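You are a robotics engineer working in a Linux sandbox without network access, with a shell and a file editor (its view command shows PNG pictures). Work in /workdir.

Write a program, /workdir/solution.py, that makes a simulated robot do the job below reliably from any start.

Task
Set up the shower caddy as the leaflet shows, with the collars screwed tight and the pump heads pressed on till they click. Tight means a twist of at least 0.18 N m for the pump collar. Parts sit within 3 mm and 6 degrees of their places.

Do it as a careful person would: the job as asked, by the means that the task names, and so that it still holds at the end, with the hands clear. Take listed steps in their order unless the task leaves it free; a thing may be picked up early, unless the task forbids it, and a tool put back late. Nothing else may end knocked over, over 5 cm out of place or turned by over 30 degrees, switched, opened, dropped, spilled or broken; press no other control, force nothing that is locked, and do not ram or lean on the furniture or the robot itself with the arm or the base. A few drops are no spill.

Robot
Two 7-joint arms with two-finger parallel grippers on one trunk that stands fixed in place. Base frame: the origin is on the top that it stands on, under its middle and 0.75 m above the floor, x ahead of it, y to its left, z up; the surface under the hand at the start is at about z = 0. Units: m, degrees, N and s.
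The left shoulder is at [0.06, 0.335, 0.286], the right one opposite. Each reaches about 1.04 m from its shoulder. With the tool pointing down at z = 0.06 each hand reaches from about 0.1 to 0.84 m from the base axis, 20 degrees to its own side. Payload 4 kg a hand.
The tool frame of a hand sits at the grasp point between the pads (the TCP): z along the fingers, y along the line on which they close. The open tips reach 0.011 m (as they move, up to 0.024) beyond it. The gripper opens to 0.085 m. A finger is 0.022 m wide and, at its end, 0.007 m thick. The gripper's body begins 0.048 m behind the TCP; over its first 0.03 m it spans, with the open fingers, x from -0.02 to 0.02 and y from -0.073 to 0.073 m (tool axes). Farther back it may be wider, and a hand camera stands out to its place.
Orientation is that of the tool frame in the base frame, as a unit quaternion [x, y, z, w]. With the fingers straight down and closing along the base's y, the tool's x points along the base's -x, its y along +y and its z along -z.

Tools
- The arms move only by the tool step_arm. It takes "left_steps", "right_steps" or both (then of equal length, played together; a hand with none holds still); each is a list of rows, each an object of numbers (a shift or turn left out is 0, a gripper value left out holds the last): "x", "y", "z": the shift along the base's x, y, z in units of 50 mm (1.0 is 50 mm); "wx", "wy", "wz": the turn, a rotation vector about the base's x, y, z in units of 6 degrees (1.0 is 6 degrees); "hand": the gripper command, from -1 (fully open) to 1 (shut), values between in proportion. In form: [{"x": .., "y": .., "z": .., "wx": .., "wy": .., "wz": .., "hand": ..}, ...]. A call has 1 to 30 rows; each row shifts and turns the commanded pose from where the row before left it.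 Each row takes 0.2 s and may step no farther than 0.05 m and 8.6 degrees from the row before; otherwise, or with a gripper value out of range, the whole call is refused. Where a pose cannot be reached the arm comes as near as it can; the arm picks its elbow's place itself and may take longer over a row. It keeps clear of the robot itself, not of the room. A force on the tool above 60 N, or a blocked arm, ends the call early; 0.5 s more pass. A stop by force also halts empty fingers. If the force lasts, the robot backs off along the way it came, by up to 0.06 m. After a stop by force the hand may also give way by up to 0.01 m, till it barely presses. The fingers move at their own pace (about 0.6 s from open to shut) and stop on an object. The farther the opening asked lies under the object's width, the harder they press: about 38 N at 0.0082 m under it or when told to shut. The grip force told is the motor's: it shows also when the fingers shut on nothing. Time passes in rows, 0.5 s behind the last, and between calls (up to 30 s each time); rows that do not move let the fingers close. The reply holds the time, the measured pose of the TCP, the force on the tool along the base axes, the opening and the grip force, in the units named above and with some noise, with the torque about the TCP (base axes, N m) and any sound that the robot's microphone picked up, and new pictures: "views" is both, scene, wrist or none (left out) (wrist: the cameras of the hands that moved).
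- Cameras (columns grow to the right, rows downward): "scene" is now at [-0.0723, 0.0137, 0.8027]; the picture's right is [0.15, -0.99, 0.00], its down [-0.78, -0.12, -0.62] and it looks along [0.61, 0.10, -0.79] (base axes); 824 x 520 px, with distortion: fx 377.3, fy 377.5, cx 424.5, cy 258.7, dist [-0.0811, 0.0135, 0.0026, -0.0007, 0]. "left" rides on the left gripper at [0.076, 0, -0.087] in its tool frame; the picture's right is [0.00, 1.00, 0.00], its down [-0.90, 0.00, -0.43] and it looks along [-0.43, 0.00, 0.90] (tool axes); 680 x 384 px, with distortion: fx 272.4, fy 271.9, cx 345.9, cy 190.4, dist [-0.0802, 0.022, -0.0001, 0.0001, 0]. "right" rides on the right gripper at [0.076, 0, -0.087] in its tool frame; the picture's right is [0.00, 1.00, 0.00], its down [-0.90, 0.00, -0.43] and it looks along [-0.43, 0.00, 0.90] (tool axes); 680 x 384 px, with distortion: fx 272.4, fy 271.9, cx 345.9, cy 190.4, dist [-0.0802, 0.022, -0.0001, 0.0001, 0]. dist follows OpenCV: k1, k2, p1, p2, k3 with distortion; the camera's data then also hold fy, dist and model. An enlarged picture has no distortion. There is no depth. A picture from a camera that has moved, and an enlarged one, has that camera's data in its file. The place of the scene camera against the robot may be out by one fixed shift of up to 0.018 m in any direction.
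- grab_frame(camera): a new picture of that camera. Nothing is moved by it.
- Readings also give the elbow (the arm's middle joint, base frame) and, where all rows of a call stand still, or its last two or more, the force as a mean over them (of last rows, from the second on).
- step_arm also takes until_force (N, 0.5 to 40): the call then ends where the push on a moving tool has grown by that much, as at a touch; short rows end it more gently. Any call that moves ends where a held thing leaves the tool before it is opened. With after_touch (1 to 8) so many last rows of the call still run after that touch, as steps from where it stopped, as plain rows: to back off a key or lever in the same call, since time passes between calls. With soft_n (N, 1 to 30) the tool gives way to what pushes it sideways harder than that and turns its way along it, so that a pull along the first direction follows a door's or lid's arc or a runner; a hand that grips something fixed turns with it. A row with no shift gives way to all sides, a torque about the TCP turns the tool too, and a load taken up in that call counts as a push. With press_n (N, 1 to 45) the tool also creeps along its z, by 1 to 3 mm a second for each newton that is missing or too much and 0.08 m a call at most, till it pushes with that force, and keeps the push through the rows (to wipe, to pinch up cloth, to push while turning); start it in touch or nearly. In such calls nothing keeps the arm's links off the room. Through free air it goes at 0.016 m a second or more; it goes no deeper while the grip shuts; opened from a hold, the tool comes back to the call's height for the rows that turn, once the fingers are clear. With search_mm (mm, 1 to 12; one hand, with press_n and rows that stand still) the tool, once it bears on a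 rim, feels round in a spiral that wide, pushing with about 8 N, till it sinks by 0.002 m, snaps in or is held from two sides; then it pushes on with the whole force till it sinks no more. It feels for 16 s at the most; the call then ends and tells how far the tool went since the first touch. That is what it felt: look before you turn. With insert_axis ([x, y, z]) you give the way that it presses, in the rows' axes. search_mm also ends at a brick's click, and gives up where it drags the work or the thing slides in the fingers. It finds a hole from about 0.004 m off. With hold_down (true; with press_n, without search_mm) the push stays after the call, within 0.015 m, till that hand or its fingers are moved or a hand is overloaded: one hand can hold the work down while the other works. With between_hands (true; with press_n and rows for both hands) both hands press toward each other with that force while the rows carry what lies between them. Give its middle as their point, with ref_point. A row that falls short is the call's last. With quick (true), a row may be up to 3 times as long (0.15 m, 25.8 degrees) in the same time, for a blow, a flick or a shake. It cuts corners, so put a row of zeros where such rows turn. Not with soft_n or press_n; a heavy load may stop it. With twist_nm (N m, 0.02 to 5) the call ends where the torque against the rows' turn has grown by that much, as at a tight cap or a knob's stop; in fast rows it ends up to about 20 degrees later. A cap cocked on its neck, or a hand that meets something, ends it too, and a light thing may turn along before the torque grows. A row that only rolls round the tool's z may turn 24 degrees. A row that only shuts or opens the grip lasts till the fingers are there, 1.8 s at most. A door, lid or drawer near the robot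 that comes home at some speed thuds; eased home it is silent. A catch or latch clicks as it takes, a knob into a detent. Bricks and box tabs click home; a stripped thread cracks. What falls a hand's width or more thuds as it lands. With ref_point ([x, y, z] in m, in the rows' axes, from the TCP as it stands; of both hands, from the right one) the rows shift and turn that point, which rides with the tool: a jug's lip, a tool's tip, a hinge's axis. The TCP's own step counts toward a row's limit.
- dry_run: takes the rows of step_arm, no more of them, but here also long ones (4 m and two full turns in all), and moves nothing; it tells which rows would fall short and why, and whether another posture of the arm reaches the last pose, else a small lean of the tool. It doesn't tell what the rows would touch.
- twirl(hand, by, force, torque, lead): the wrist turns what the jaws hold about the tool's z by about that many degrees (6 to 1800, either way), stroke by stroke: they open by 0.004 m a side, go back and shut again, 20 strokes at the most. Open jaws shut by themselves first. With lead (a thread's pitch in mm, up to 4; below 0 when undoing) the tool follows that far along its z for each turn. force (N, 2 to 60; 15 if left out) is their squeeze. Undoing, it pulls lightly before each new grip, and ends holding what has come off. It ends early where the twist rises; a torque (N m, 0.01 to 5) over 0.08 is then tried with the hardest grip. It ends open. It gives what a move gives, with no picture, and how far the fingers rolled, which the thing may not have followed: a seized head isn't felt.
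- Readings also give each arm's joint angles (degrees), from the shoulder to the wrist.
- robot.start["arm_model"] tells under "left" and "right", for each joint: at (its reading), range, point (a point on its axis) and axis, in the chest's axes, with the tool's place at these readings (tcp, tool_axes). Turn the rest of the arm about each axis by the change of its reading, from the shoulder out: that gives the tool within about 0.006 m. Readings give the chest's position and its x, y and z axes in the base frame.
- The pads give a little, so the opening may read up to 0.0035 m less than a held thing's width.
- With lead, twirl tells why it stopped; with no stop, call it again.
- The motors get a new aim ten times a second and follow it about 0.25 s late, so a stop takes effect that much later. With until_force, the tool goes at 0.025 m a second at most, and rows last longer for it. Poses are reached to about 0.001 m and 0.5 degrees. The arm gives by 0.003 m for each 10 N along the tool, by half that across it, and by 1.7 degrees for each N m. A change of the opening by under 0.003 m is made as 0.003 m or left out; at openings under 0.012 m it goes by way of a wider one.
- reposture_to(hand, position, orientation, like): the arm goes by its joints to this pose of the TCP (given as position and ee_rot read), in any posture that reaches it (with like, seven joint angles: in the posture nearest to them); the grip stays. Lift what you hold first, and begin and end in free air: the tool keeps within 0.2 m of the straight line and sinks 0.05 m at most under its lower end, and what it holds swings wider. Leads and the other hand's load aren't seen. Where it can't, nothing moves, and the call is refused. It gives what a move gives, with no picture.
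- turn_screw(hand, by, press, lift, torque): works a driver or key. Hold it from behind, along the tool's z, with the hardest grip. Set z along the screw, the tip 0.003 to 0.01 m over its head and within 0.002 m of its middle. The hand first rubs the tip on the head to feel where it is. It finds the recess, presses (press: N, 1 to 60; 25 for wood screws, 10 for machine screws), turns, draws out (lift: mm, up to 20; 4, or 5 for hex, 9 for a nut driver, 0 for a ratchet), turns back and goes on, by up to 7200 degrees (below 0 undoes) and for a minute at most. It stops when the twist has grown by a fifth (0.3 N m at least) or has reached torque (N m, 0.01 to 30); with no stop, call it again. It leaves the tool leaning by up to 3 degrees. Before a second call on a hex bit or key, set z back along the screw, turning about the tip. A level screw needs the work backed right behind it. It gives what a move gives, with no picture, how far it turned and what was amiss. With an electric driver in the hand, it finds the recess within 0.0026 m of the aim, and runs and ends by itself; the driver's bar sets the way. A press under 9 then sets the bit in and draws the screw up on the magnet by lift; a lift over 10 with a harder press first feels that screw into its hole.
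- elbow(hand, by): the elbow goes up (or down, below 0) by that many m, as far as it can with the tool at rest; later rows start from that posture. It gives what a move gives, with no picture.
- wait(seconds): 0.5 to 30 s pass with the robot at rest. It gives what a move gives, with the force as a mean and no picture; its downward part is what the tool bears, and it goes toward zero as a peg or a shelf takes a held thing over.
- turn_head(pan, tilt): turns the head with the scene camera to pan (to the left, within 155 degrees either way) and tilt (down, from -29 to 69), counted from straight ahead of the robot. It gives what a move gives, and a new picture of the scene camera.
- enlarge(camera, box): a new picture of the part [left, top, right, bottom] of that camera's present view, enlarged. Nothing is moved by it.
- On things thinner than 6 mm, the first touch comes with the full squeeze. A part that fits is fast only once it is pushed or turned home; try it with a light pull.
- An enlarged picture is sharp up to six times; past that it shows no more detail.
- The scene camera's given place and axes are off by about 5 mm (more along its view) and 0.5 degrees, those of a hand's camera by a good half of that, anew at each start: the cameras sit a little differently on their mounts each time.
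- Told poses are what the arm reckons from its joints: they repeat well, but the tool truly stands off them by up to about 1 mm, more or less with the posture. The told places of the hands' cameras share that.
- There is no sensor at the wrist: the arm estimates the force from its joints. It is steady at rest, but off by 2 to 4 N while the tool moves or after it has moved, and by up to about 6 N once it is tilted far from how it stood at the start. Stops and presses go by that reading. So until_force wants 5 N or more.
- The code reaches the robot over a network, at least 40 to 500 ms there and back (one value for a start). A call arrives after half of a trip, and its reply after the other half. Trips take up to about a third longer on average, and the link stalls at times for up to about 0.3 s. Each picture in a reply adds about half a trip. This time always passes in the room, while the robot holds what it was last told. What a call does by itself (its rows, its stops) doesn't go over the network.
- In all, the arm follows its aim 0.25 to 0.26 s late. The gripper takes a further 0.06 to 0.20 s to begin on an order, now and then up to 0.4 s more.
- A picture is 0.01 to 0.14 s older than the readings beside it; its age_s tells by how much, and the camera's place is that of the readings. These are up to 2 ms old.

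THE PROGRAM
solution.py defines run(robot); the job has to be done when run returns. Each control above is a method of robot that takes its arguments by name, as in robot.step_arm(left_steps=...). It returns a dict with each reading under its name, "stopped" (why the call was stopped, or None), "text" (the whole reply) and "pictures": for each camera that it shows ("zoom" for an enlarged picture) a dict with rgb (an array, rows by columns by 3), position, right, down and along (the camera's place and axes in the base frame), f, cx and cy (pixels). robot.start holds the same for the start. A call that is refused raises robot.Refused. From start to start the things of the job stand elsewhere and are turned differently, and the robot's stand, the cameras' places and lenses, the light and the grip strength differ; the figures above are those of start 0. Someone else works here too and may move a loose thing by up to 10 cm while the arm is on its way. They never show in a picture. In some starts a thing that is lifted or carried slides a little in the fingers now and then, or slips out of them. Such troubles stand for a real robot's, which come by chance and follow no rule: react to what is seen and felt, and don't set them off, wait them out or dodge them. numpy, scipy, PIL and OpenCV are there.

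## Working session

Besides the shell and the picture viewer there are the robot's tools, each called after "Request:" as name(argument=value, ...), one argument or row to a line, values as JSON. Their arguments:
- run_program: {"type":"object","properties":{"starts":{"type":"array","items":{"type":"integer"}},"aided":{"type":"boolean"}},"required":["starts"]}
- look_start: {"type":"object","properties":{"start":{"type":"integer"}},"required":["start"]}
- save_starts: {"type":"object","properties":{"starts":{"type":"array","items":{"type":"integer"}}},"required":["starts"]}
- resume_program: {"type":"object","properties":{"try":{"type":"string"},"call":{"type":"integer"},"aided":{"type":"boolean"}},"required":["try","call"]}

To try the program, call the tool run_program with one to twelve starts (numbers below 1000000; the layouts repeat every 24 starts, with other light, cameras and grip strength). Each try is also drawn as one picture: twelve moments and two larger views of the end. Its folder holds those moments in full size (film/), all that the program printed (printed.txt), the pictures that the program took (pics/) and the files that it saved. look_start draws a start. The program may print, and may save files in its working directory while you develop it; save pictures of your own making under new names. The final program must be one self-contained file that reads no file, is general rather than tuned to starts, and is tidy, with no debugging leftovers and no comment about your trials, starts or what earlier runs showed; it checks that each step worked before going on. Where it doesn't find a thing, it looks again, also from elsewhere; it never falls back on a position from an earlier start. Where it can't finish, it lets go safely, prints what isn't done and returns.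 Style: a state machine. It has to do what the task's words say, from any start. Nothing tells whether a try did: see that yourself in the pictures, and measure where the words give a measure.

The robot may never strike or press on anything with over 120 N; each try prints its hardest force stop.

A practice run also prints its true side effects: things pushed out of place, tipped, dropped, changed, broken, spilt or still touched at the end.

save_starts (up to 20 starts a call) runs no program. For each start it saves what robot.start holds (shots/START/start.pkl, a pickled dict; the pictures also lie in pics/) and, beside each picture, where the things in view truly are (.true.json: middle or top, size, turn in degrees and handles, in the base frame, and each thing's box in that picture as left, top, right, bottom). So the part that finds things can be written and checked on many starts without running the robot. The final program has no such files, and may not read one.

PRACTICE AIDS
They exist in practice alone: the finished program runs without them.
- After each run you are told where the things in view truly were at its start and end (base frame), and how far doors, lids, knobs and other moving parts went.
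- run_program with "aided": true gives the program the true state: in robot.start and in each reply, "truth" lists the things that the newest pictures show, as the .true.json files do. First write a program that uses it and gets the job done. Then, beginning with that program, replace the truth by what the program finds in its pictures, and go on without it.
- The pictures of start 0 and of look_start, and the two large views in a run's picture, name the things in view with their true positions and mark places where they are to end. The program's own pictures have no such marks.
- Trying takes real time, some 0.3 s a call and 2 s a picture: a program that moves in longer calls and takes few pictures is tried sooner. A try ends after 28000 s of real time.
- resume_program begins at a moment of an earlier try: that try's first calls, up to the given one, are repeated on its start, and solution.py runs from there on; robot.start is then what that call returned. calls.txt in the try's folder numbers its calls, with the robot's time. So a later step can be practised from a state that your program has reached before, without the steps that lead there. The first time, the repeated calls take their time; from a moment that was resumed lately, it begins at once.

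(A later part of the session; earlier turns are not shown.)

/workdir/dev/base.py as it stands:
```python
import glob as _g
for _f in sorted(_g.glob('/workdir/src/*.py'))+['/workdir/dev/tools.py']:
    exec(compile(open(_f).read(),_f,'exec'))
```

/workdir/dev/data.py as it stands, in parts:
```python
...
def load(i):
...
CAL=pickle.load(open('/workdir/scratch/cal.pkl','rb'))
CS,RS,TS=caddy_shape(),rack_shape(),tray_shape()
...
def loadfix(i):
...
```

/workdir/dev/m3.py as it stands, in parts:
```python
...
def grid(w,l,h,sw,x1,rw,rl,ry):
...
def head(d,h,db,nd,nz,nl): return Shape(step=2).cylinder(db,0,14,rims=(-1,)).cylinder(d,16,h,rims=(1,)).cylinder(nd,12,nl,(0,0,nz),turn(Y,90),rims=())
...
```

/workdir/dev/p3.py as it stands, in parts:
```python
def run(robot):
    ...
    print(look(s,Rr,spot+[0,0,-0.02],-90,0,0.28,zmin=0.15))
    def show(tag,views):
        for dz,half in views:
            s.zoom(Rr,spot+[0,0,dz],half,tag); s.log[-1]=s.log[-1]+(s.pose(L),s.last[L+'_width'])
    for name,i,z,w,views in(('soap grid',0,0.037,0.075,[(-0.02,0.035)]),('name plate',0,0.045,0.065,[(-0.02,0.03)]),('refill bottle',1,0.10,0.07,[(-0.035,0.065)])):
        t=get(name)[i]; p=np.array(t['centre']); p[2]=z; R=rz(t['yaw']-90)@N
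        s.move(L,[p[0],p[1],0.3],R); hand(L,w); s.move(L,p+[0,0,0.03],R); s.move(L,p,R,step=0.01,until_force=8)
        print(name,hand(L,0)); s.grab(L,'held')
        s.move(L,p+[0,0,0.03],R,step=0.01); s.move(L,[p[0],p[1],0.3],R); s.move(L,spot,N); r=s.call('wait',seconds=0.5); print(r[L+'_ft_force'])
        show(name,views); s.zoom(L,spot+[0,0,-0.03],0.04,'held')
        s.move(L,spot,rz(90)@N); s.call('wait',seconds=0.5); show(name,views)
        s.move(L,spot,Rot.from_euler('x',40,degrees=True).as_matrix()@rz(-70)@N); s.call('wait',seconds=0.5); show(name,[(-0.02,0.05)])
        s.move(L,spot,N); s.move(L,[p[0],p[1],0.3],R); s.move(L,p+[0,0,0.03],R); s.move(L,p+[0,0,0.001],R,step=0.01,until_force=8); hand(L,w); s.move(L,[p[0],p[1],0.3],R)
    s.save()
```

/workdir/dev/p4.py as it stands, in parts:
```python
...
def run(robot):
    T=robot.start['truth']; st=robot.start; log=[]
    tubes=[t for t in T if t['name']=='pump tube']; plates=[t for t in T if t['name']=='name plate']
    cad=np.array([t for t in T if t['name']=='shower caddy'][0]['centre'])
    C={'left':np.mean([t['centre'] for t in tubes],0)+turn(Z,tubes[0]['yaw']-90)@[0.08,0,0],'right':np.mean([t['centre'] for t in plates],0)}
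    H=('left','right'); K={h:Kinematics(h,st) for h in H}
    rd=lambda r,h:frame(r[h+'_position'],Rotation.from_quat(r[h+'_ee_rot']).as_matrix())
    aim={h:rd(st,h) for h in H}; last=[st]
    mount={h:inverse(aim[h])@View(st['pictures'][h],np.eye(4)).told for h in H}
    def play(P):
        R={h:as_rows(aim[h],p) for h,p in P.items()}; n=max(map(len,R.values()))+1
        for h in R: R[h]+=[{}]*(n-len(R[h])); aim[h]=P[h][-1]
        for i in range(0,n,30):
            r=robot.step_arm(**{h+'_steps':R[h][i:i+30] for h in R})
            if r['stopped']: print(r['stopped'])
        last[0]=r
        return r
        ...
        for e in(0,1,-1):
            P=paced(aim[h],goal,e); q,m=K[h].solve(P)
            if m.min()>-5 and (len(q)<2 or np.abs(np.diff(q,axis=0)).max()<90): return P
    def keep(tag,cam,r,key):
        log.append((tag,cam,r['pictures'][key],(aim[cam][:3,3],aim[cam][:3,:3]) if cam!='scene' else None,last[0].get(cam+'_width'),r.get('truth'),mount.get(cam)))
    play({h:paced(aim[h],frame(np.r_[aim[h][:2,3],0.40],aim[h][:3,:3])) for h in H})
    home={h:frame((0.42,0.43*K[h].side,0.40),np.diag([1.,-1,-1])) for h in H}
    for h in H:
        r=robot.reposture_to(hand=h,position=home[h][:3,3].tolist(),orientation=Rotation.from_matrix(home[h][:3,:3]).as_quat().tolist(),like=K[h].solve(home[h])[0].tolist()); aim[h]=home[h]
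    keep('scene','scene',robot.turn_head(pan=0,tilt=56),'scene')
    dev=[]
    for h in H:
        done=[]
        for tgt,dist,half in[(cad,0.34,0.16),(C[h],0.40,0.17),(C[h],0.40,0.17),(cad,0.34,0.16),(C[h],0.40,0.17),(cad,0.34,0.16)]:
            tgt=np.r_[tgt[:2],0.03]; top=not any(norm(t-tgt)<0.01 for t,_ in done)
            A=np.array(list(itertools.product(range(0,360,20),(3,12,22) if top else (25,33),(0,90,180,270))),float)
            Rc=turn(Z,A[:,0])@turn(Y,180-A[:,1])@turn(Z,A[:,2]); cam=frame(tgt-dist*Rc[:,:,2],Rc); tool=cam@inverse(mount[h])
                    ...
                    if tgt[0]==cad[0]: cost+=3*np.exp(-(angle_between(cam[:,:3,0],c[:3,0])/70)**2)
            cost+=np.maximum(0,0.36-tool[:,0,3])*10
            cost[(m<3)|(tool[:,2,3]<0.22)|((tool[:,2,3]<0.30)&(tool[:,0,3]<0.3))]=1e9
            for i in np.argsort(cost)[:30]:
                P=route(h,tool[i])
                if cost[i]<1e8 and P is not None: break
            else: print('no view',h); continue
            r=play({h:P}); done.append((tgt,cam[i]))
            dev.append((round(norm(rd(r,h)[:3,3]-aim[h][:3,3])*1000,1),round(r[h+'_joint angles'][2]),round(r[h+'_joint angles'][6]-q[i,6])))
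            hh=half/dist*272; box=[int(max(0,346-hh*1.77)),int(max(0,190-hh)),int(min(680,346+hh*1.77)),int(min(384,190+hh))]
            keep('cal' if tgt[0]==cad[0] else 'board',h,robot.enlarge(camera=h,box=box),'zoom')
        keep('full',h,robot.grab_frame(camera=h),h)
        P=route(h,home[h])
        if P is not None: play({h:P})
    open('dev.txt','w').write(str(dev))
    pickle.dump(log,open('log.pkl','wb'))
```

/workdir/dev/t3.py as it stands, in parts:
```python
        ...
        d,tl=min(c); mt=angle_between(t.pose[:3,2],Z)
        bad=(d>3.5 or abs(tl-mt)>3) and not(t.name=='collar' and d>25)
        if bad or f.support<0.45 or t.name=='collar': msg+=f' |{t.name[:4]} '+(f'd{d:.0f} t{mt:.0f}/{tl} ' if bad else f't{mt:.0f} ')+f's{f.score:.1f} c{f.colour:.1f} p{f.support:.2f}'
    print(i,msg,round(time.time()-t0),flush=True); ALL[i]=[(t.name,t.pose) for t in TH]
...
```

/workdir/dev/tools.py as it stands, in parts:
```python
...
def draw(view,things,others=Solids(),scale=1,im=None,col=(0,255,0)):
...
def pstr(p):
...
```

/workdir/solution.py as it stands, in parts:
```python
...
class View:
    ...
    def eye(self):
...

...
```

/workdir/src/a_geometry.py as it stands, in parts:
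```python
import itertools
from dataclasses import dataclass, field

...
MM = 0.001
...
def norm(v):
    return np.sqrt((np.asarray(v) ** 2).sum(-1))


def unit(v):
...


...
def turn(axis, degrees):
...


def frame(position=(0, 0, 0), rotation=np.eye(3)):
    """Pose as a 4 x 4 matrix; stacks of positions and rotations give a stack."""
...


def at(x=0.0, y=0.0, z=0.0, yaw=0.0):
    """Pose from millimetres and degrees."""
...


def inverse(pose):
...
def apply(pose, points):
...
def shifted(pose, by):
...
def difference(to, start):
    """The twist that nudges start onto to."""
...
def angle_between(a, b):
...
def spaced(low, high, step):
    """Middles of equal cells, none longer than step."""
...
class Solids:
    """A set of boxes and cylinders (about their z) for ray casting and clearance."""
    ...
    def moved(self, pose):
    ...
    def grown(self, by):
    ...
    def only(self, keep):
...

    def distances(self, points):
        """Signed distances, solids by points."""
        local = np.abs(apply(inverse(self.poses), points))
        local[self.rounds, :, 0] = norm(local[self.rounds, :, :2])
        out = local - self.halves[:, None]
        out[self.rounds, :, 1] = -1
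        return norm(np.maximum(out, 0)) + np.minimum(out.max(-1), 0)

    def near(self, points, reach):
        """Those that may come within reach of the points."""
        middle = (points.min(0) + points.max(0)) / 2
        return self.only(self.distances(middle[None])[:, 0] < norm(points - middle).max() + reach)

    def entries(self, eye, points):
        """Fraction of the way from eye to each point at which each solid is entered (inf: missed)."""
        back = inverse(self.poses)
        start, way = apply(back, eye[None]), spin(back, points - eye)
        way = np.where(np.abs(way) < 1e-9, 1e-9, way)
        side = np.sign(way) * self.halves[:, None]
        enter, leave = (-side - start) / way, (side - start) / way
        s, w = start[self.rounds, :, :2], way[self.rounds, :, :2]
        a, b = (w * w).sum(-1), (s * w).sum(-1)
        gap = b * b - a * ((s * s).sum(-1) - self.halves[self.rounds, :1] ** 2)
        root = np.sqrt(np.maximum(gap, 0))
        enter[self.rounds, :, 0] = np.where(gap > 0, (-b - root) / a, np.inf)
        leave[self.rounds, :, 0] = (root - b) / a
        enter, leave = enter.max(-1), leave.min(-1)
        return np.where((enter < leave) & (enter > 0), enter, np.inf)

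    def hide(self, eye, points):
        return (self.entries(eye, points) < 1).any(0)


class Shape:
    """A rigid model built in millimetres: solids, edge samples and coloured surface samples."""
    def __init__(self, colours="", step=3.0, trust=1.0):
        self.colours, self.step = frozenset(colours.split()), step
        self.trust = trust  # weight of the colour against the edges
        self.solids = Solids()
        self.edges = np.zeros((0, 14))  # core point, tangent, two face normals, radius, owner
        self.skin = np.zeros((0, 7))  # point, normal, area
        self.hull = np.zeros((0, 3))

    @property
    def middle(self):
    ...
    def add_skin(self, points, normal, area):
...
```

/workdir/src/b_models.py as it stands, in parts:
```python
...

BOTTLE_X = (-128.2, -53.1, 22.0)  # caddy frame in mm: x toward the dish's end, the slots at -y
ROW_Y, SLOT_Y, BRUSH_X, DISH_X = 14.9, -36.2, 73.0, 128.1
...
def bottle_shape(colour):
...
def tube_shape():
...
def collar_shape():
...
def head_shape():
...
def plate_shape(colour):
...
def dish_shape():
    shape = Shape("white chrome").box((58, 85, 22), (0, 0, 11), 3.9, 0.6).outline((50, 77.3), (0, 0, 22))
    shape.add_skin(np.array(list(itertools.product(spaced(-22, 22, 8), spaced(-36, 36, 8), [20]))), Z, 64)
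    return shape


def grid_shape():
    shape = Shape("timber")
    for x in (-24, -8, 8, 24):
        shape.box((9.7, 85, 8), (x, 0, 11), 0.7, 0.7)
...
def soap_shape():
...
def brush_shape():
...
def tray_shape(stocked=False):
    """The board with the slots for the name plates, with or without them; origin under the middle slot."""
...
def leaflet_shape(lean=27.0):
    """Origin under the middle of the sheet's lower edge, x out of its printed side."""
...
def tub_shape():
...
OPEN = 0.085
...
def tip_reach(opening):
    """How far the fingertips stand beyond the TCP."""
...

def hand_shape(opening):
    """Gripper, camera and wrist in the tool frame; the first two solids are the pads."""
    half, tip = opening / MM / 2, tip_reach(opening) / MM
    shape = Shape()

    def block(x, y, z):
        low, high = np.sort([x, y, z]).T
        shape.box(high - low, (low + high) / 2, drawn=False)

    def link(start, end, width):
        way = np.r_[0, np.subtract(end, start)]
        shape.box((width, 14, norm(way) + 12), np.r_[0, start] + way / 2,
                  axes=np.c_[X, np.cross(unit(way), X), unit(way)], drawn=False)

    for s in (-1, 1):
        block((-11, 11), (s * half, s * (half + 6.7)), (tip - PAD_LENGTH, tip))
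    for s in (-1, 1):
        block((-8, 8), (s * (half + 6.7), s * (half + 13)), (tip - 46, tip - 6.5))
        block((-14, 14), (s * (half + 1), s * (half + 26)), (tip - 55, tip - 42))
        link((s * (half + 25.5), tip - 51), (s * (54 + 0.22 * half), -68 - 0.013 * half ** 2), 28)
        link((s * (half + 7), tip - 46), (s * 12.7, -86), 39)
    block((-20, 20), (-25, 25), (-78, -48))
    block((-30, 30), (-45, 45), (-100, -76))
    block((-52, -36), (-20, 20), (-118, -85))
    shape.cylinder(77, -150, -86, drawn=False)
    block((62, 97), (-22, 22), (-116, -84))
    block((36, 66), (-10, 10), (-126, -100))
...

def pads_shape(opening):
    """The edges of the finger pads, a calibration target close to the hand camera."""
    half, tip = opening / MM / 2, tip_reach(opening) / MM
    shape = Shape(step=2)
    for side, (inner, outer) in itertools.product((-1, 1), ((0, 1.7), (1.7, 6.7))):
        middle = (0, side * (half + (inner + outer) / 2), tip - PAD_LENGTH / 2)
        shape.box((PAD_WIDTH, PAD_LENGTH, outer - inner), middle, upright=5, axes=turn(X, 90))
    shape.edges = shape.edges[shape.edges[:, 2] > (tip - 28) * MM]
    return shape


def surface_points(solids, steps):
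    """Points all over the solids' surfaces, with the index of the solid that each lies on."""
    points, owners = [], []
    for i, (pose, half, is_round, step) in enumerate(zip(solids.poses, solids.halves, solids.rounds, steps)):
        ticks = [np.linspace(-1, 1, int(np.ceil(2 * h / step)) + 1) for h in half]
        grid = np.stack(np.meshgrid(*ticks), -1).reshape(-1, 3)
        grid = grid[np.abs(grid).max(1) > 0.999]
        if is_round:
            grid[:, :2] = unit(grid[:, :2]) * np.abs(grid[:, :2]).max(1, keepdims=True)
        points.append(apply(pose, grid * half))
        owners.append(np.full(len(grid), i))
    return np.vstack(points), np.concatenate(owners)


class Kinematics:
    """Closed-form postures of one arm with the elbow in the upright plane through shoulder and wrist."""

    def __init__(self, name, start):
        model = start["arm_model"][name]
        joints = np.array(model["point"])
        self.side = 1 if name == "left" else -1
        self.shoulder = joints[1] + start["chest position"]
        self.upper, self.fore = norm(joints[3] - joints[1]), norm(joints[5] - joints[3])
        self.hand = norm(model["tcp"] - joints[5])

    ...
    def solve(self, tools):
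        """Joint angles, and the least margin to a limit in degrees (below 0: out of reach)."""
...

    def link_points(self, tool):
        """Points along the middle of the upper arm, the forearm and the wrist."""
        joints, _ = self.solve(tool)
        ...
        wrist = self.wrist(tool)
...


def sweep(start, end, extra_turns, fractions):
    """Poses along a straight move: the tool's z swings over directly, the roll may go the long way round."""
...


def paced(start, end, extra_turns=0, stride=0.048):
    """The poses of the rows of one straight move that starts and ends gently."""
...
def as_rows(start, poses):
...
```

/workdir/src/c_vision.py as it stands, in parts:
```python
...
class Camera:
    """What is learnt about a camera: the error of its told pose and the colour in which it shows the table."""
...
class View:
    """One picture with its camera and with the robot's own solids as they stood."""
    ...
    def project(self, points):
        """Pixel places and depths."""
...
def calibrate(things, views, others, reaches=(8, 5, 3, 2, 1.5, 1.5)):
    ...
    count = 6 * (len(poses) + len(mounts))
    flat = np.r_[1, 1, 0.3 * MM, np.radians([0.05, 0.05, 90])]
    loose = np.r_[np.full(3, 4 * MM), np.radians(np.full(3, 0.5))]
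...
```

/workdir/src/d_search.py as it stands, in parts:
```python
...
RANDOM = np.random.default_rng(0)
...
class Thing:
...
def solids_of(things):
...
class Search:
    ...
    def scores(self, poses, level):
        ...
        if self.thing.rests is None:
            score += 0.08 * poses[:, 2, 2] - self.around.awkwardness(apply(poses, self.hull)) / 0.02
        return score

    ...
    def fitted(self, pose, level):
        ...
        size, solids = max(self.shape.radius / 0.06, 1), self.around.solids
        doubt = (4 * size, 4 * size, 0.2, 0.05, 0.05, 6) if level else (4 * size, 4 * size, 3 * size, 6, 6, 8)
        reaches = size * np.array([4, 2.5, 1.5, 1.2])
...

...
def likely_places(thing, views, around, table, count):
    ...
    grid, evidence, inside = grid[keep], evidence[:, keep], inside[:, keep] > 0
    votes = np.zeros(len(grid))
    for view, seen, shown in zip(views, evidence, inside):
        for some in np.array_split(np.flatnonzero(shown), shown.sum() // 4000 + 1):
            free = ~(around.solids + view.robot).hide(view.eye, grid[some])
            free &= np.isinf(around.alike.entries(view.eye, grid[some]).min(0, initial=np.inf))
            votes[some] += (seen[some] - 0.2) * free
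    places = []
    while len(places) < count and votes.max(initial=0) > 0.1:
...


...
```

```bash
cd /workdir; python3 - <<'E'
s=open('src/a_geometry.py').read()
s=s.replace("    return np.sqrt((np.asarray(v) ** 2).sum(-1))","    return np.sqrt(np.einsum(\"...i,...i\", v, v))")
a,b=s.index('    def distances(self'),s.index('    def near(self')
s=s[:a]+'''    def local(self, points):
        """The points in each solid's own axes, as three arrays of solids by points."""
        back = np.moveaxis(inverse(self.poses)[:, :3], 1, 0).astype(np.float32)
        return back[..., :3] @ points.T.astype(np.float32) + back[..., 3:]

    def distances(self, points):
        """Signed distances, solids by points."""
        out = np.abs(self.local(points))
        out[0, self.rounds] = np.hypot(*out[:2, self.rounds])
        out -= self.halves.T[..., None]
        out[1, self.rounds] = -1
        return np.sqrt(np.square(np.maximum(out, 0)).sum(0)) + np.minimum(out.max(0), 0)

'''+s[b:]
a,b=s.index('        back = inverse(self.poses)\n        start, way'),s.index('    def hide(self')
s=s[:a]+'''        start, halves = self.local(eye[None]), self.halves.T[..., None].astype(np.float32)
        way = self.local(points) - start
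        way[np.abs(way) < 1e-9] = 1e-9
        middle, half = -start / way, halves / np.abs(way)
        s, w = start[:2, self.rounds], way[:2, self.rounds]
        speed = (w * w).sum(0)
        gap = halves[0, self.rounds] ** 2 - (s[0] * w[1] - s[1] * w[0]) ** 2 / speed
        middle[0, self.rounds] = -(s * w).sum(0) / speed
        half[0, self.rounds] = np.sign(gap) * np.sqrt(np.abs(gap) / speed)
        enter, leave = (middle - half).max(0), (middle + half).min(0)
        return np.where((enter < leave) & (enter > 0), enter, np.inf)

'''+s[b:]
open('src/a_geometry.py','w').write(s)
s=open('src/d_search.py').read()
s=s.replace('''    votes = np.zeros(len(grid))
    for view, seen, shown in zip(views, evidence, inside):
        for some in np.array_split(np.flatnonzero(shown), shown.sum() // 4000 + 1):
            free = ~(around.solids + view.robot).hide(view.eye, grid[some])
            free &= np.isinf(around.alike.entries(view.eye, grid[some]).min(0, initial=np.inf))
            votes[some] += (seen[some] - 0.2) * free
''','''    votes = np.zeros(len(grid))
    for view, seen, shown in zip(views, evidence, inside):
        for some in np.array_split(np.flatnonzero(shown), shown.sum() // 1000 + 1):
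            some = some[np.isinf(around.alike.entries(view.eye, grid[some]).min(0, initial=np.inf))]
            some = some[~(around.solids + view.robot).hide(view.eye, grid[some])]
            votes[some] += seen[some] - 0.2
''')
open('src/d_search.py','w').write(s)
E
export OMP_NUM_THREADS=1 OPENBLAS_NUM_THREADS=1; python3 dev/t3.py x 0
cat > scratch/s12.py <<'E'
exec(open('/workdir/dev/data.py').read())
V,M,T,TH,tab=loadfix(0); print([pstr(t.pose) for t in TH[:3]],[pstr(p) for p in CAL[0][0]],[(t['centre'],t['yaw']) for t in T if 'plate' in t['name']])
W=[v for v in V if v.tag=='board' and v.cam=='right']
cv2.imwrite('/workdir/scratch/o.png',np.hstack([draw(v,[(tray_shape(True),TH[2].pose)]) for v in W[:2]]))
E
python3 scratch/s12.py
```

```text
0  |soap d5 t2/0 s4.2 c0.7 p0.57 |coll d4 t1/0 s2.6 c0.5 p0.62 |coll d4 t0/0 s2.4 c0.6 p0.62 |coll t3 s1.9 c0.5 p0.57 5
['[527.1 -36.3  -5.3] yaw -22.9 tilt 0.1', '[217.9 126.   -1.5] yaw 41.9 tilt 0.5', '[ 742.4 -276.1   -2.9] yaw 45.0 tilt 0.1'] ['[526.9 -36.6  -0.2] yaw -23.0 tilt 0.0', '[217.1 126.3  -0.1] yaw 41.8 tilt 0.0', '[ 715.  -249.6    0. ] yaw 44.9 tilt 0.0'] [([0.689, -0.223, 0.021], 135.0), ([0.742, -0.276, 0.021], 135.0)]
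```

View /workdir/scratch/o.png

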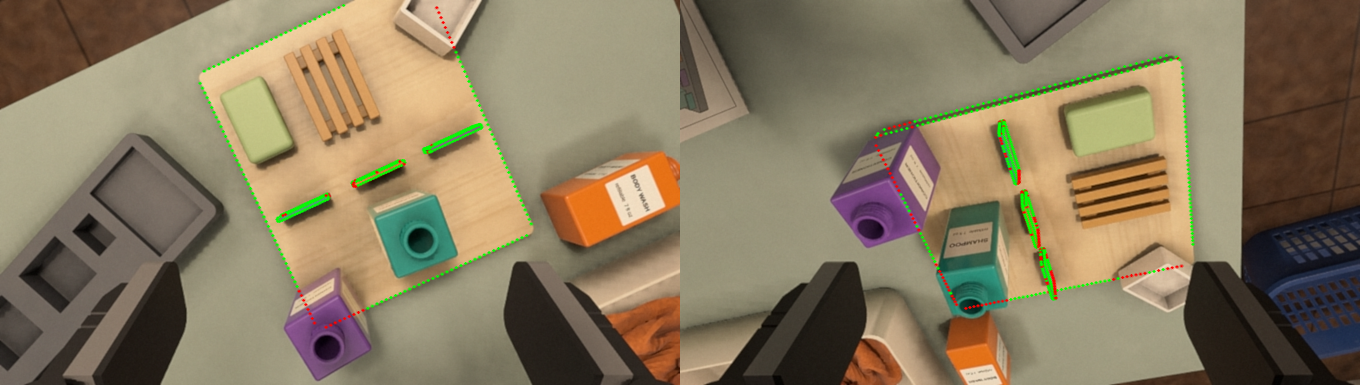

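```bash
cd /workdir; sed -i 's/(4 \* size, 4 \* size, 0.2, 0.05, 0.05, 6) if level/(4 * size, 4 * size, 0.002, 0.001, 0.001, 6) if level/' src/d_search.py
sed -i 's/flat = np.r_\[1, 1, 0.3 \* MM, np.radians(\[0.05, 0.05, 90\])\]/flat = np.r_[1, 1, 0.1 * MM, np.radians([0.03, 0.03, 90])]/' src/c_vision.py
export OMP_NUM_THREADS=1 OPENBLAS_NUM_THREADS=1; python3 dev/t2.py $(seq 0 23); sed -i "s/abs(tl-mt)>3/abs(tl-mt)>4/; s/if bad or f.support<0.45 or t.name=='collar'/if bad or f.support<0.42/" dev/t3.py; (python3 dev/t3.py x $(seq 0 11) > scratch/a.txt 2>&1 &  python3 dev/t3.py x $(seq 12 23) > scratch/b.txt 2>&1; wait); cat scratch/a.txt scratch/b.txt
```

```text
0 [10, 649, 706] d3 d3 d37 0.69 | leaflet 0.8 c0.3 e0.5 0.67 | tub 1.1 c0.1 e0.6 0.45 4.7
2 [2, 8, 2] d1 d2 d4 0.60 | leaflet 0.9 c0.4 e0.6 0.76 | tub 0.6 c0.1 e0.5 0.52 4.6
9 [16, 676, 650] d1 d3 d4 0.73 | leaflet 0.9 c0.5 e0.5 0.42 | tub 0.6 c0.3 e0.4 0.50 4.7
23 [17, 18, 20] d3 d2 d3 0.81 | leaflet 0.8 c0.2 e0.5 0.75 | tub 0.5 c0.3 e0.5 0.50 4.5
0  5
1  |coll d1 t153/25 s2.5 c0.6 p0.49 6
2  |coll t101 s1.8 c0.9 p0.38 6
3  6
4  6
5  |coll t101 s1.5 c0.8 p0.17 6
6  |coll t0 s1.5 c0.8 p0.06 6
7  6
8  5
9  |coll t101 s0.8 c0.8 p0.28 6
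10  6
11  |coll t18 s1.8 c0.8 p0.38 6
12  6
13  6
14  |coll t106 s1.3 c0.7 p0.16 5
15  |coll t99 s2.1 c0.8 p0.34 5
16  |grid d2 t10/0 s2.9 c0.7 p0.55 5
17  6
18  6
19  6
20  6
21  6
22  6
23  6
```

```bash
cd /workdir
python3 - <<'E'
s=open('src/b_models.py').read()
s=s.replace('''    shape.add_skin(np.array(list(itertools.product(spaced(-22, 22, 8), spaced(-36, 36, 8), [20]))), Z, 64)
    return shape
''','''    shape.add_skin(np.array(list(itertools.product(spaced(-22, 22, 8), spaced(-36, 36, 8), [20]))), Z, 64)
    walls = Shape().box((58, 85, 4), (0, 0, 2))
    for side in (-1, 1):
        walls.box((4, 85, 22), (27 * side, 0, 11)).box((58, 4, 22), (0, 40.5 * side, 11))
    shape.hollow = walls.solids
    return shape
''')
a=s.index('def pads_shape'); b=s.index('def surface_points')
s=s[:a]+s[b:]
s=s.replace('''class Kinematics:''','''@functools.lru_cache(maxsize=None)
def hand_points(opening, coarse=False):
    """Points on the hand in the tool frame, and the room that each needs."""
    solids = hand_shape(opening).solids
    steps, needs = np.repeat([[3.7, 1.0], [6, 2.5], [9, 4.5], [13, 8]], [2, 4, 4, len(solids) - 10], 0).T * MM
    points, owners = surface_points(solids, np.maximum(2 * steps, 0.014) if coarse else steps)
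    corner = np.maximum(np.abs(points[:, [0, 2]] - (0, tip_reach(opening) - 0.019)) - (0.006, 0.014), 0)
    keep = (owners > 1) | (norm(corner) < 5.3 * MM) | coarse
    keep &= solids.grown(-MM).distances(points).min(0) > 0
    return points[keep], needs[owners[keep]]


class Kinematics:''')
s=s.replace('''    for s in (-1, 1):
        block((-8, 8), (s * (half + 6.7), s * (half + 13)), (tip - 46, tip - 6.5))
        block((-14, 14), (s * (half + 1), s * (half + 26)), (tip - 55, tip - 42))
        link(''','''    for s in (-1, 1):
        block((-8, 8), (s * (half + 6.7), s * (half + 13)), (tip - 46, tip - 6.5))
        block((-14, 14), (s * (half + 1), s * (half + 26)), (tip - 55, tip - 42))
    for s in (-1, 1):
        link(''')
s=s.replace('''        self.hand = norm(model["tcp"] - joints[5])''','''        self.hand = norm(np.array(model["tcp"]) - joints[5])''')
a=s.index('    def link_points'); b=s.index('def sweep')
s=s[:a]+'''    def link_points(self, tools):
        """Points along the middle of the upper arm, the forearm and the wrist."""
        joints, _ = self.solve(tools)
        elbows = self.shoulder + self.upper * (turn(Z, -self.side * joints[:, 0]) @ turn(Y, joints[:, 1]))[..., 2]
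        wrists = self.wrist(tools)
        return np.concatenate([np.linspace(self.shoulder, elbows, 8)[3:], np.linspace(elbows, wrists, 7),
                               [wrists + 0.04 * tools[:, :3, 2]]]).swapaxes(0, 1)


'''+s[b:]
open('src/b_models.py','w').write(s)
s=open('src/a_geometry.py').read()
s=s.replace("import itertools\n","import functools\nimport itertools\n").replace('''        self.hull = np.zeros((0, 3))
''','''        self.hull = np.zeros((0, 3))
        self.hollow = None  # finer solids, where a finger may reach inside
''')
open('src/a_geometry.py','w').write(s)
s=open('src/d_search.py').read()
s=s.replace("score += 0.08 * poses[:, 2, 2]","score += 0.12 * poses[:, 2, 2]")
open('src/d_search.py','w').write(s)
E
cat > src/e_robot.py <<'E'


# ---------------------------------------------------------- driving the robot

DOWN = np.diag([1.0, -1.0, -1.0])  # fingers down, hand camera on the side away from the robot
POST = Solids(frame((0, 0, 0.4)), (0.065, 0.065, 0.4), [True])


class Setback(Exception):
    """A step did not work; the state machine looks again and tries anew."""


def rod(start, end, radius):
    along = unit(end - start)
    across = unit(np.cross(along, (0.3, 0.5, 0.1)))
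    pose = frame((start + end) / 2, np.c_[across, np.cross(along, across), along])
    return Solids(pose, (radius, radius, norm(end - start) / 2 + 0.7 * radius), [True])


class Arm:
    """One arm with its gripper and hand camera, and its latest readings."""

    def __init__(self, name, robot):
        self.name, self.robot = name, robot
        self.kinematics = Kinematics(name, robot.start)
        self.home = frame((0.40, 0.46 * self.kinematics.side, 0.41), DOWN)
        self.camera = Camera()
        self.read(robot.start)
        self.lens = View(robot.start["pictures"][name], self.camera)
        self.told_mount = inverse(self.tool) @ self.lens.told
        self.load = None  # the thing in the fingers
        self.hold = None  # its pose in the tool frame

    def read(self, reply):
        value = {key[len(self.name) + 1:]: np.array(v) for key, v in reply.items() if key.startswith(self.name + "_")}
        self.tool = frame(value["position"], Rotation.from_quat(value["ee_rot"]).as_matrix())
        self.width = float(np.clip(value["width"], 0, OPEN))
        self.force, self.moment = value["ft_force"], value["moment"]
        self.joints, self.elbow = value["joint angles"], value["elbow"]

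    @property
    def opening(self):
        return round(self.width, 3)

    @property
    def mount(self):
        return self.told_mount @ self.camera.mount

    @property
    def solids(self):
        wrist = self.kinematics.wrist(self.tool)
        return (hand_shape(self.opening).solids.grown(1.5 * MM).moved(self.tool)
                + rod(self.kinematics.shoulder, self.elbow, 0.06) + rod(self.elbow, wrist, 0.055))

    def call(self, control, **arguments):
        reply = getattr(self.robot, control)(**arguments)
        self.read(reply)
        if self.load:
            self.load.pose = self.tool @ self.hold
        return reply

    def step(self, rows, **options):
        """Play rows, in as many calls as it takes, till one is stopped."""
        for first in range(0, len(rows), 30):
            reply = self.call("step_arm", **{self.name + "_steps": rows[first:first + 30]}, **options)
            if reply["stopped"]:
                break
        return reply

    def follow(self, poses, opening=None, settle=1):
        """Move through free air; anything that stops the move is a setback."""
        rows = as_rows(self.tool, poses) + [{} for _ in range(settle)]
        if opening is not None:
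            rows[0]["hand"] = float(np.clip(1 - 2 * opening / OPEN, -1, 1))
        reply = self.step(rows)
        if reply["stopped"]:
            raise Setback(f"the {self.name} arm was stopped: {reply['stopped']}")

    def straight(self, goal, stride=0.03, **options):
        self.follow(paced(self.tool, goal, stride=stride), **options)

    def error(self, goal):
        """How far the tool is off a pose, counting a degree as two millimetres."""
        twist = difference(goal, self.tool)
        return norm(twist[:3]) + 2 * MM * np.degrees(norm(twist[3:]))

    def settle_at(self, goal, tolerance=0.4 * MM):
        for _ in range(3):
            if self.error(goal) > tolerance:
                self.straight(goal)

    def feel(self, way, pace, force=6, slow_from=0.0):
        """Go along way till something is met, by pace a row and slower at first. True if it was met."""
        length, rows = norm(way), []
        while length > 1e-5:
            stride = min(length, pace if norm(way) - length >= slow_from else 1.5 * MM)
            rows.append(dict(zip("xyz", (unit(way) * stride / 0.05).tolist())))
            length -= stride
        return bool(rows and self.step(rows, until_force=force)["stopped"])

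    def grip(self, opening):
        self.step([{"hand": float(np.clip(1 - 2 * opening / OPEN, -1, 1))}, {}])

    def reposture(self, goal):
        """Go by the joints, into the posture that the plans count on."""
        self.call("reposture_to", hand=self.name, position=goal[:3, 3].tolist(),
                  orientation=Rotation.from_matrix(goal[:3, :3]).as_quat().tolist(),
                  like=self.kinematics.solve(goal)[0].tolist())

    def box_round(self, points):
        """The part of the hand camera's picture that shows the points, or None."""
        self.lens.told = self.tool @ self.told_mount
        pixels, _ = self.lens.project(points)
        low, high = np.maximum(pixels.min(0), 0), np.minimum(pixels.max(0), self.lens.size)
        if (high - low).min() < 4:
            return None
        half = np.maximum((high - low) / 2 + 3, self.lens.size / 11)
        middle = np.clip((low + high) / 2, np.minimum(half, self.lens.size / 2),
                         np.maximum(self.lens.size - half, self.lens.size / 2))
        return np.r_[np.maximum(middle - half, 0), np.minimum(middle + half, self.lens.size)].astype(int).tolist()


class Rig:
    """Both arms and the head."""

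    def __init__(self, robot):
        self.robot = robot
        self.arms = [Arm(name, robot) for name in ("left", "right")]
        self.scene = Camera()

    def other(self, arm):
        return self.arms[arm is self.arms[0]]

    @property
    def solids(self):
        return self.arms[0].solids + self.arms[1].solids + Solids(frame((0, 0, 0.15)), (0.065, 0.065, 0.15), [True])

    def overview(self):
        return View(self.robot.grab_frame(camera="scene")["pictures"]["scene"], self.scene, self.solids)

    def shoot(self, arm, points=None):
        """A picture from a hand camera, enlarged round the points if there are any."""
        box = None if points is None else arm.box_round(points)
        if box is None:
            picture = self.robot.grab_frame(camera=arm.name)["pictures"][arm.name]
        else:
            picture = self.robot.enlarge(camera=arm.name, box=box)["pictures"]["zoom"]
        return View(picture, arm.camera, self.solids)


def ball(middle, radius):
    """Points on a sphere."""
    directions = np.array(list(itertools.product((-1, 0, 1), repeat=3)), float)
    return middle + radius * unit(directions)
E
sed -i 's/^def hand_shape(opening):/@functools.lru_cache(maxsize=None)\ndef hand_shape(opening):/' src/b_models.py
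cat > src/f_planning.py <<'E'


# ------------------------------------------------------------------ planning

BACK_OFF = 0.075  # the straight way along the fingers before a grasp and after letting go
NUMBER_OF_YAWS = 24


def yawed(count):
    return frame(rotation=turn(Z, np.arange(count) * 360 / count))


def backed(tools, by=BACK_OFF):
    return shifted(tools, -np.asarray(by)[..., None] * tools[..., :3, 2])


@dataclass
class Grip:
    """One way to hold a part: the tool's pose in the part's frame."""
    tool: np.ndarray
    width: float
    cost: float


def grips(point, width, yaws, reach, spots, cost=0.0):
    """Grips about a point (mm), leaning up to reach degrees; spots: (across, from the tip, cost) on the pad."""
    leans = [lean for lean in (0, 8, 16, 24, 33, 42, 51, 60, 70, 80, 90, 100) if lean <= reach]
    return [Grip(frame(np.array(point) * MM, turn(Z, yaw) @ DOWN @ turn(Y, lean))
                 @ at(across, 0, inset - tip_reach(width * MM) / MM), width * MM, cost + extra + abs(lean) / 40)
            for yaw, lean, (across, inset, extra)
            in itertools.product(yaws, {*leans, *(-lean for lean in leans)}, spots)]


@dataclass
class Kind:
    """How one kind of part is handled."""
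    name: str
    shape: Shape
    symmetries: np.ndarray
    grips: list
    lift: float = 0.035  # straight up, to get it out of any holder

    def __post_init__(self):
        body = self.shape.hollow or self.shape.solids
        clouds = {width: hand_points(round(width + MM, 3)) for width in {grip.width for grip in self.grips}}
        self.grips = [grip for grip in self.grips
                      if (body.distances(apply(grip.tool, clouds[grip.width][0])).min(0)
                          > 0.6 * clouds[grip.width][1] - 0.7 * MM).all()]
        self.cloud, _ = surface_points(self.shape.solids, np.full(len(self.shape.solids), 0.008))


def corners(inset, cost):
    return [(across, inset, cost) for across in (-5.5, 5.5)]


def make_kinds():
    """The kinds of parts by name; bottles and plates have one for each colour."""
    low_spots = [(0, 7, 0), (0, 4.5, 0.4), (0, 2.5, 0.9)] + corners(4, 0.7)
    kinds = [
        Kind("tube", tube_shape(), yawed(NUMBER_OF_YAWS),
             grips((0, 0, 12), 14, [0], 100, [(0, 8, 0), (0, 5, 0.3)] + corners(5, 0.6)), lift=0.115),
        Kind("collar", collar_shape(), yawed(NUMBER_OF_YAWS), grips((0, 0, 9.5), 33.6, [0], 100, low_spots)),
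        Kind("head", head_shape(), yawed(1),
             grips((0, 0, 17), 24, [0, 180], 100, [(0, 12, 0), (0, 7, 0.4)])
             + grips((0, 0, 17), 24, [-25, 25, 155, 205], 42, [(0, 12, 0)], 0.5)),
        Kind("dish", dish_shape(), yawed(2),
             sum((grips((0, y, 17), 58, [90], 60, low_spots, abs(y) / 25) for y in (-25, -12, 0, 12, 25)), [])
             + grips((0, 40.5, 16), 4, [0, 180], 51, low_spots, 2.5)),
        Kind("grid", grid_shape(), yawed(2),
             sum((grips((0, y, 12.5), 57.7, [90], 60, [(0, 4, 0), (0, 2.5, 0.6)] + corners(3, 0.5) + corners(1, 1.2),
                        abs(y) / 25) for y in (-25, -12, 0, 12, 25)), [])),
        Kind("soap", soap_shape(), np.concatenate([yawed(2), yawed(2) @ at(z=22) @ frame(rotation=DOWN)]),
             grips((0, 0, 11), 44, [90], 100, low_spots) + grips((0, 0, 11), 70, [0], 100, low_spots, 0.8)),
        Kind("brush", brush_shape(), yawed(2),
             grips((0, 0, 72), 32, [0], 100, [(0, 12, 0), (0, 7, 0.4), (0, 4, 0.8)])
             + grips((0, 0, 83), 11, [90], 100, [(0, 5, 0)], 1.5)),
    ]
    for colour in ORDER:
        kinds.append(Kind(colour + " bottle", bottle_shape(colour), yawed(4), sum(
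            (grips((0, 0, z), 50, [0], 100, [(0, 14, 0)], cost) for z, cost in ((76, 0), (84, 0.5), (62, 0.3))), [])))
        kinds.append(Kind(colour + " plate", plate_shape(colour), yawed(2),
                          grips((0, 0, 25), 50, [90], 100, [(0, 8, 0), (0, 4, 0.6), (0, 1.5, 2)] + corners(7, 0.4))))
    return {kind.name: kind for kind in kinds}


class Space:
    """Clearance checks of one arm against fixed solids and the table."""

    def __init__(self, arm, solids):
        self.kinematics, self.solids = arm.kinematics, solids

    def slack(self, tools, points, needs):
        """For each tool pose, the least room to spare at the points."""
        cloud = apply(tools, points)
        flat = cloud.reshape(-1, 3)
        low, high = flat.min(0), flat.max(0)
        box = Solids(frame((low + high) / 2), (high - low) / 2, [False])
        near = self.solids.near(flat, 0.03)
        near = near.only(box.distances(near.poses[:, :3, 3])[0] < norm(near.halves) + 0.03)
        gaps = flat[:, 2].copy()
        top = (near.poses[:, 2, 3] + (np.abs(near.poses[:, 2, :3]) * near.halves).sum(1)).max(initial=0)
        under = gaps < top + 0.03
        gaps[under] = np.minimum(gaps[under], near.distances(flat[under]).min(0, initial=1))
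        return (gaps.reshape(len(tools), -1) - needs).min(1)

    def arm_slack(self, tools):
        points = self.kinematics.link_points(tools)
        flat = points.reshape(-1, 3)
        gaps = np.minimum(self.solids.distances(flat).min(0, initial=1), flat[:, 2])
        return gaps.reshape(len(tools), -1).min(1) - 0.065

    def hand_slack(self, tools, opening):
        """The least room for the hand and arm over the poses; the first is tried alone, to fail fast."""
        slack = self.slack(tools[:1], *hand_points(opening))[0]
        if slack > 0:
            slack = min(self.slack(tools, *hand_points(opening)).min(), self.arm_slack(tools[[0, -1]]).min())
        return slack


def posture_cost(kinematics, tools):
    """Zero for easy poses, rising toward the joints' limits; inf beyond them."""
    joints, margin = kinematics.solve(tools)
    cost = np.exp(-np.maximum(margin, 0) / 8) + np.abs(joints[..., 6]) / 400
    return np.where(margin > 0, cost + np.maximum(angle_between(tools[..., :3, 2], -Z) - 20, 0) / 50, np.inf)


def spread_for(width):
    """Openings to come at a part of this width, with the cost of each."""
    return [(round(min(width + extra, OPEN), 3), cost) for extra, cost in ((0.016, 0), (0.008, 0.5))]


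@dataclass
class Station:
    """A place to take or leave a part: the tool's pose there, the part's, and the opening to come or go with."""
    tool: np.ndarray
    part: np.ndarray
    opening: float
    cost: float


@dataclass
class Plan:
    arm: Arm
    grip: Grip
    take: Station
    leave: Station
    cost: float


class Stations:
    """All the tool poses for a part at some poses, where it has to travel straight up by rise."""

    def __init__(self, space, kind, poses, rise):
        self.space, self.kind, self.poses, self.rise = space, kind, poses, rise
        self.tools = poses @ np.array([grip.tool for grip in kind.grips])[:, None]
        self.bounds = sum(posture_cost(space.kinematics, tools) for tools in
                          (self.tools, backed(self.tools), shifted(self.tools, rise * Z))) / 3

    def best(self, index):
        """The cheapest station that is clear, for one grip."""
        grip, best = self.kind.grips[index], None
        for i in np.argsort(self.bounds[index]):
            tool, bound = self.tools[index, i], self.bounds[index, i]
            if np.isinf(bound) or best and bound > best.cost - 0.15:
                break
            rising = shifted(tool, np.linspace(0, self.rise, 4)[:, None] * Z)
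            slack = self.space.hand_slack(rising, round(grip.width, 3))
            for opening, cost in spread_for(grip.width) if slack > 0 else ():
                room = min(slack, self.space.hand_slack(backed(tool, np.array([0, 0.01, 0.025, 0.045, 0.075])), opening))
                cost += bound + 1.5 * np.exp(-room / (2 * MM)) if room > 0 else np.inf
                if cost < (best.cost if best else np.inf):
                    best = Station(tool, self.poses[i], opening, cost)
                if room > 4 * MM:
                    break
        return best


def plan_transfer(space, arm, kind, source, goals, entry, limit=np.inf):
    """The cheapest way for one arm to take a part from source and to lower it onto one of the goals."""
    takes = Stations(space, kind, source @ kind.symmetries, kind.lift)
    leaves = Stations(space, kind, goals, entry)
    bounds = np.array([grip.cost for grip in kind.grips]) + takes.bounds.min(1) + leaves.bounds.min(1)
    best = None
    for index in np.argsort(bounds):
        if bounds[index] >= limit - 0.3:
            break
        take = takes.best(index)
        leave = take and leaves.best(index)
        if leave and kind.grips[index].cost + take.cost + leave.cost < limit:
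            limit = kind.grips[index].cost + take.cost + leave.cost
            best = Plan(arm, kind.grips[index], take, leave, limit)
    return best


def plan_route(space, start, goal, opening, load=np.zeros((0, 3)), tries=150):
    """The rows' poses of a clear way between two poses, as low and direct as can be found; else None."""
    points, needs = hand_points(opening, coarse=True)
    points, needs = np.vstack([points, load]), np.r_[needs, np.full(len(load), 2 * MM)]
    ends = np.array([start, goal])
    slack_at_ends = np.minimum(space.slack(ends, points, needs), space.arm_slack(ends))
    least_margin = min(space.kinematics.solve(ends)[1].min() - 1, -5)

    def leg(first, last):
        if norm(difference(first, last)) < 1e-4:
            return np.zeros((0, 4, 4))
        for extra_turns in (0, 1, -1):
            length, angle = sweep(first, last, extra_turns, np.ones(1))[1]
            tools, _ = sweep(first, last, extra_turns, np.linspace(0, 1, int(length / 0.012 + angle / 6) + 2))
            joints, margin = space.kinematics.solve(tools)
            if margin.min() < least_margin or np.abs(np.diff(joints, axis=0)).max() > 40:
                continue
            away = np.array([norm(apply(tools, points[::40]) - apply(end, points[::40])).mean(1) for end in ends])
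            wanted = np.minimum((np.minimum(slack_at_ends, 0.015)[:, None] - 2 * MM + 0.15 * away).min(0), 0.015)
            clear = (space.arm_slack(tools) > wanted - 0.015).all() and all(
                (space.slack(tools[i:i + 8], points, needs) > wanted[i:i + 8]).all() for i in range(0, len(tools), 8))
            return paced(first, last, extra_turns) if clear else None
        return None

    def raised(pose, height):
        return shifted(pose, max(height - pose[2, 3], 0) * Z)

    def detours():
        yield []
        for height in np.arange(min(start[2, 3], goal[2, 3]) + 0.02, 0.46, 0.03):
            yield [raised(start, height), raised(goal, height)]
        for _ in range(tries):
            vias = [raised(backed(end, RANDOM.uniform(0, 0.1)), RANDOM.uniform(0.1, 0.4)) for end in ends]
            middle = (start[:3, 3] + goal[:3, 3]) / 2 + RANDOM.normal(size=3) * 0.08
            level = frame(middle, turn(Z, RANDOM.uniform(0, 360)) @ DOWN)
            yield vias[:1] + [raised(level, RANDOM.uniform(0.15, 0.4))] * int(RANDOM.integers(2)) + vias[1:]

    for vias in detours():
        stops, legs = [start, *vias, goal], []
        for first, last in zip(stops, stops[1:]):
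            legs.append(leg(first, last))
            if legs[-1] is None:
                break
        else:
            return np.concatenate(legs)
    return None


def viewpoints(arm, space, middle, distance, slants, taken, radius, variety=0.0):
    """Tool poses for a look at a place, best first, with their costs. taken: the cameras' poses of earlier looks."""
    angles = np.array(list(itertools.product(range(0, 360, 20), slants, range(0, 360, 60))), float)
    rotations = turn(Z, angles[:, 0]) @ turn(Y, 180 - angles[:, 1]) @ turn(Z, angles[:, 2])
    cameras = frame(middle - distance * rotations[..., 2], rotations @ turn(X, -8))
    tools = cameras @ inverse(arm.mount)
    cost = posture_cost(arm.kinematics, tools) + norm(tools[:, :3, 3] - arm.tool[:3, 3])
    cost += np.abs(arm.kinematics.solve(tools)[0][:, 6] - arm.joints[6]) / 200
    for pose in taken:
        cost += 4 * np.exp(-(angle_between(middle - cameras[:, :3, 3], middle - pose[:3, 3]) / 25) ** 2)
        cost += variety * np.exp(-(angle_between(cameras[:, :3, 0], pose[:3, 0]) / 70) ** 2)
    probes = ball(middle, radius)
    probes = probes[probes[:, 2] >= middle[2] - 1e-6]
    points, needs = hand_points(arm.opening, coarse=True)
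    for i in np.flatnonzero(np.isfinite(cost)):
        cost[i] += 6 * space.hiders.hide(cameras[i, :3, 3], probes).mean()
    for i in np.argsort(cost):
        if np.isfinite(cost[i]) and min(space.slack(tools[i, None], points, needs), space.arm_slack(tools[i, None])) > 0.012:
            yield cost[i], tools[i]
E
sed -i 's/    def __init__(self, arm, solids):\n        self.kinematics/XX/' src/f_planning.py
python3 - <<'E'
s=open('/workdir/src/f_planning.py').read()
s=s.replace('''    def __init__(self, arm, solids):
        self.kinematics, self.solids = arm.kinematics, solids
''','''    def __init__(self, arm, solids, hiders=None):
        self.kinematics, self.solids = arm.kinematics, solids
        self.hiders = solids if hiders is None else hiders
''')
open('/workdir/src/f_planning.py','w').write(s)
s=open('/workdir/src/b_models.py').read()
s=s.replace("BOTTLE_X = (",'ORDER = ("teal", "purple", "orange")  # as the leaflet shows them, from the end away from the dish\nBOTTLE_X = (')
open('/workdir/src/b_models.py','w').write(s)
E
cat > dev/t4.py <<'E'
exec(open('/workdir/dev/data.py').read())
t0=time.time(); K=make_kinds(); print({k:len(v.grips) for k,v in K.items()},len(hand_points(0.05)[0]),len(hand_points(0.05,True)[0]),round(time.time()-t0,1))
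class FR:
    def __init__(s,i): s.start=pickle.load(open(f'/workdir/shots/{i}/start.pkl','rb'))
F=8
seats=[(f'{c} bottle',at(x,ROW_Y,F),.03) for c,x in zip(ORDER,BOTTLE_X)]+[('tube',at(x,ROW_Y,F+111.4),.108) for x in BOTTLE_X]+[('collar',at(x,ROW_Y,F+98),.058) for x in BOTTLE_X]+[('head',at(x,ROW_Y,F+135,-90),.02) for x in BOTTLE_X]+[(f'{c} plate',at(x,SLOT_Y,18),.02) for c,x in zip(ORDER,BOTTLE_X)]+[('dish',at(DISH_X,0,22),.016),('grid',at(DISH_X,0,37),.015),('soap',at(DISH_X,0,52),.01),('brush',at(BRUSH_X,ROW_Y,F),.03)]
for i in map(int,sys.argv[1:]):
    rig=Rig(FR(i)); t0=time.time()
    A=pickle.load(open(f'/workdir/scratch/all{i}.pkl','rb'))
    names=['caddy','rack','tray','leaflet','tub']+['tube']*3+['head']*3+['teal plate','orange plate','purple plate']+[c+' bottle' for c in ORDER]+['soap','dish','grid','brush']+['collar']*3
    sh=dict(caddy=CS,rack=RS,tray=TS,leaflet=leaflet_shape(),tub=tub_shape())
    TH=[Thing(n,sh.get(n) or K[n].shape,None,p) for n,(_,p) in zip(names,A)]; done=set(); msg=''
    for n,seat,entry in seats:
        t=[t for t in TH if t.name==n and t not in done][0]; S=solids_of(o for o in TH if o is not t)+POST; best=None
        for arm in sorted(rig.arms,key=lambda a:norm(a.kinematics.shoulder-t.middle)):
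            best=plan_transfer(Space(arm,S),arm,K[n],t.pose,TH[0].pose@seat@K[n].symmetries,entry,best.cost if best else np.inf) or best
        if best is None: msg+=f' {n}:NONE(t{angle_between(t.pose[:3,2],Z):.0f})'
        else:
            r=plan_route(Space(best.arm,S),shifted(best.take.tool,K[n].lift*Z),shifted(best.leave.tool,entry*Z),round(best.grip.width,3),apply(inverse(best.grip.tool),K[n].cloud))
            if best.cost>3.5 or r is None or i==22: msg+=f' {n}:{best.arm.name[0]}{best.cost:.1f}/{angle_between(best.grip.tool[:3,2],-Z):.0f}'+(' NOROUTE' if r is None else f'/{len(r)}')
        t.pose=TH[0].pose@seat; done.add(t)
    print(i,msg,round(time.time()-t0),flush=True)
E
export OMP_NUM_THREADS=1 OPENBLAS_NUM_THREADS=1; python3 dev/t4.py 22 0
```

```text
{'tube': 50, 'collar': 115, 'head': 136, 'dish': 475, 'grid': 438, 'soap': 230, 'brush': 74, 'teal bottle': 50, 'teal plate': 115, 'purple bottle': 50, 'purple plate': 115, 'orange bottle': 50, 'orange plate': 115} 1863 517 0.3
22  teal bottle:r0.3/0/19 purple bottle:r0.1/0/10 orange bottle:r0.1/0/12 tube:r0.5/0/13 tube:l0.9/8/14 tube:l0.6/0/16 collar:l1.4/8/16 collar:l1.5/8/19 collar:r1.6/8/54 head:r0.8/8/21 head:l0.9/8/21 head:l1.1/0/21 teal plate:r2.2/24/26 purple plate:r2.2/24/31 orange plate:r1.7/24/28 dish:r1.1/0/22 grid:r2.1/0/24 soap:r1.0/0/23 brush:l0.7/0/24 7
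0  orange bottle:NONE(t90) collar:NONE(t0) teal plate:NONE(t0) 9
```

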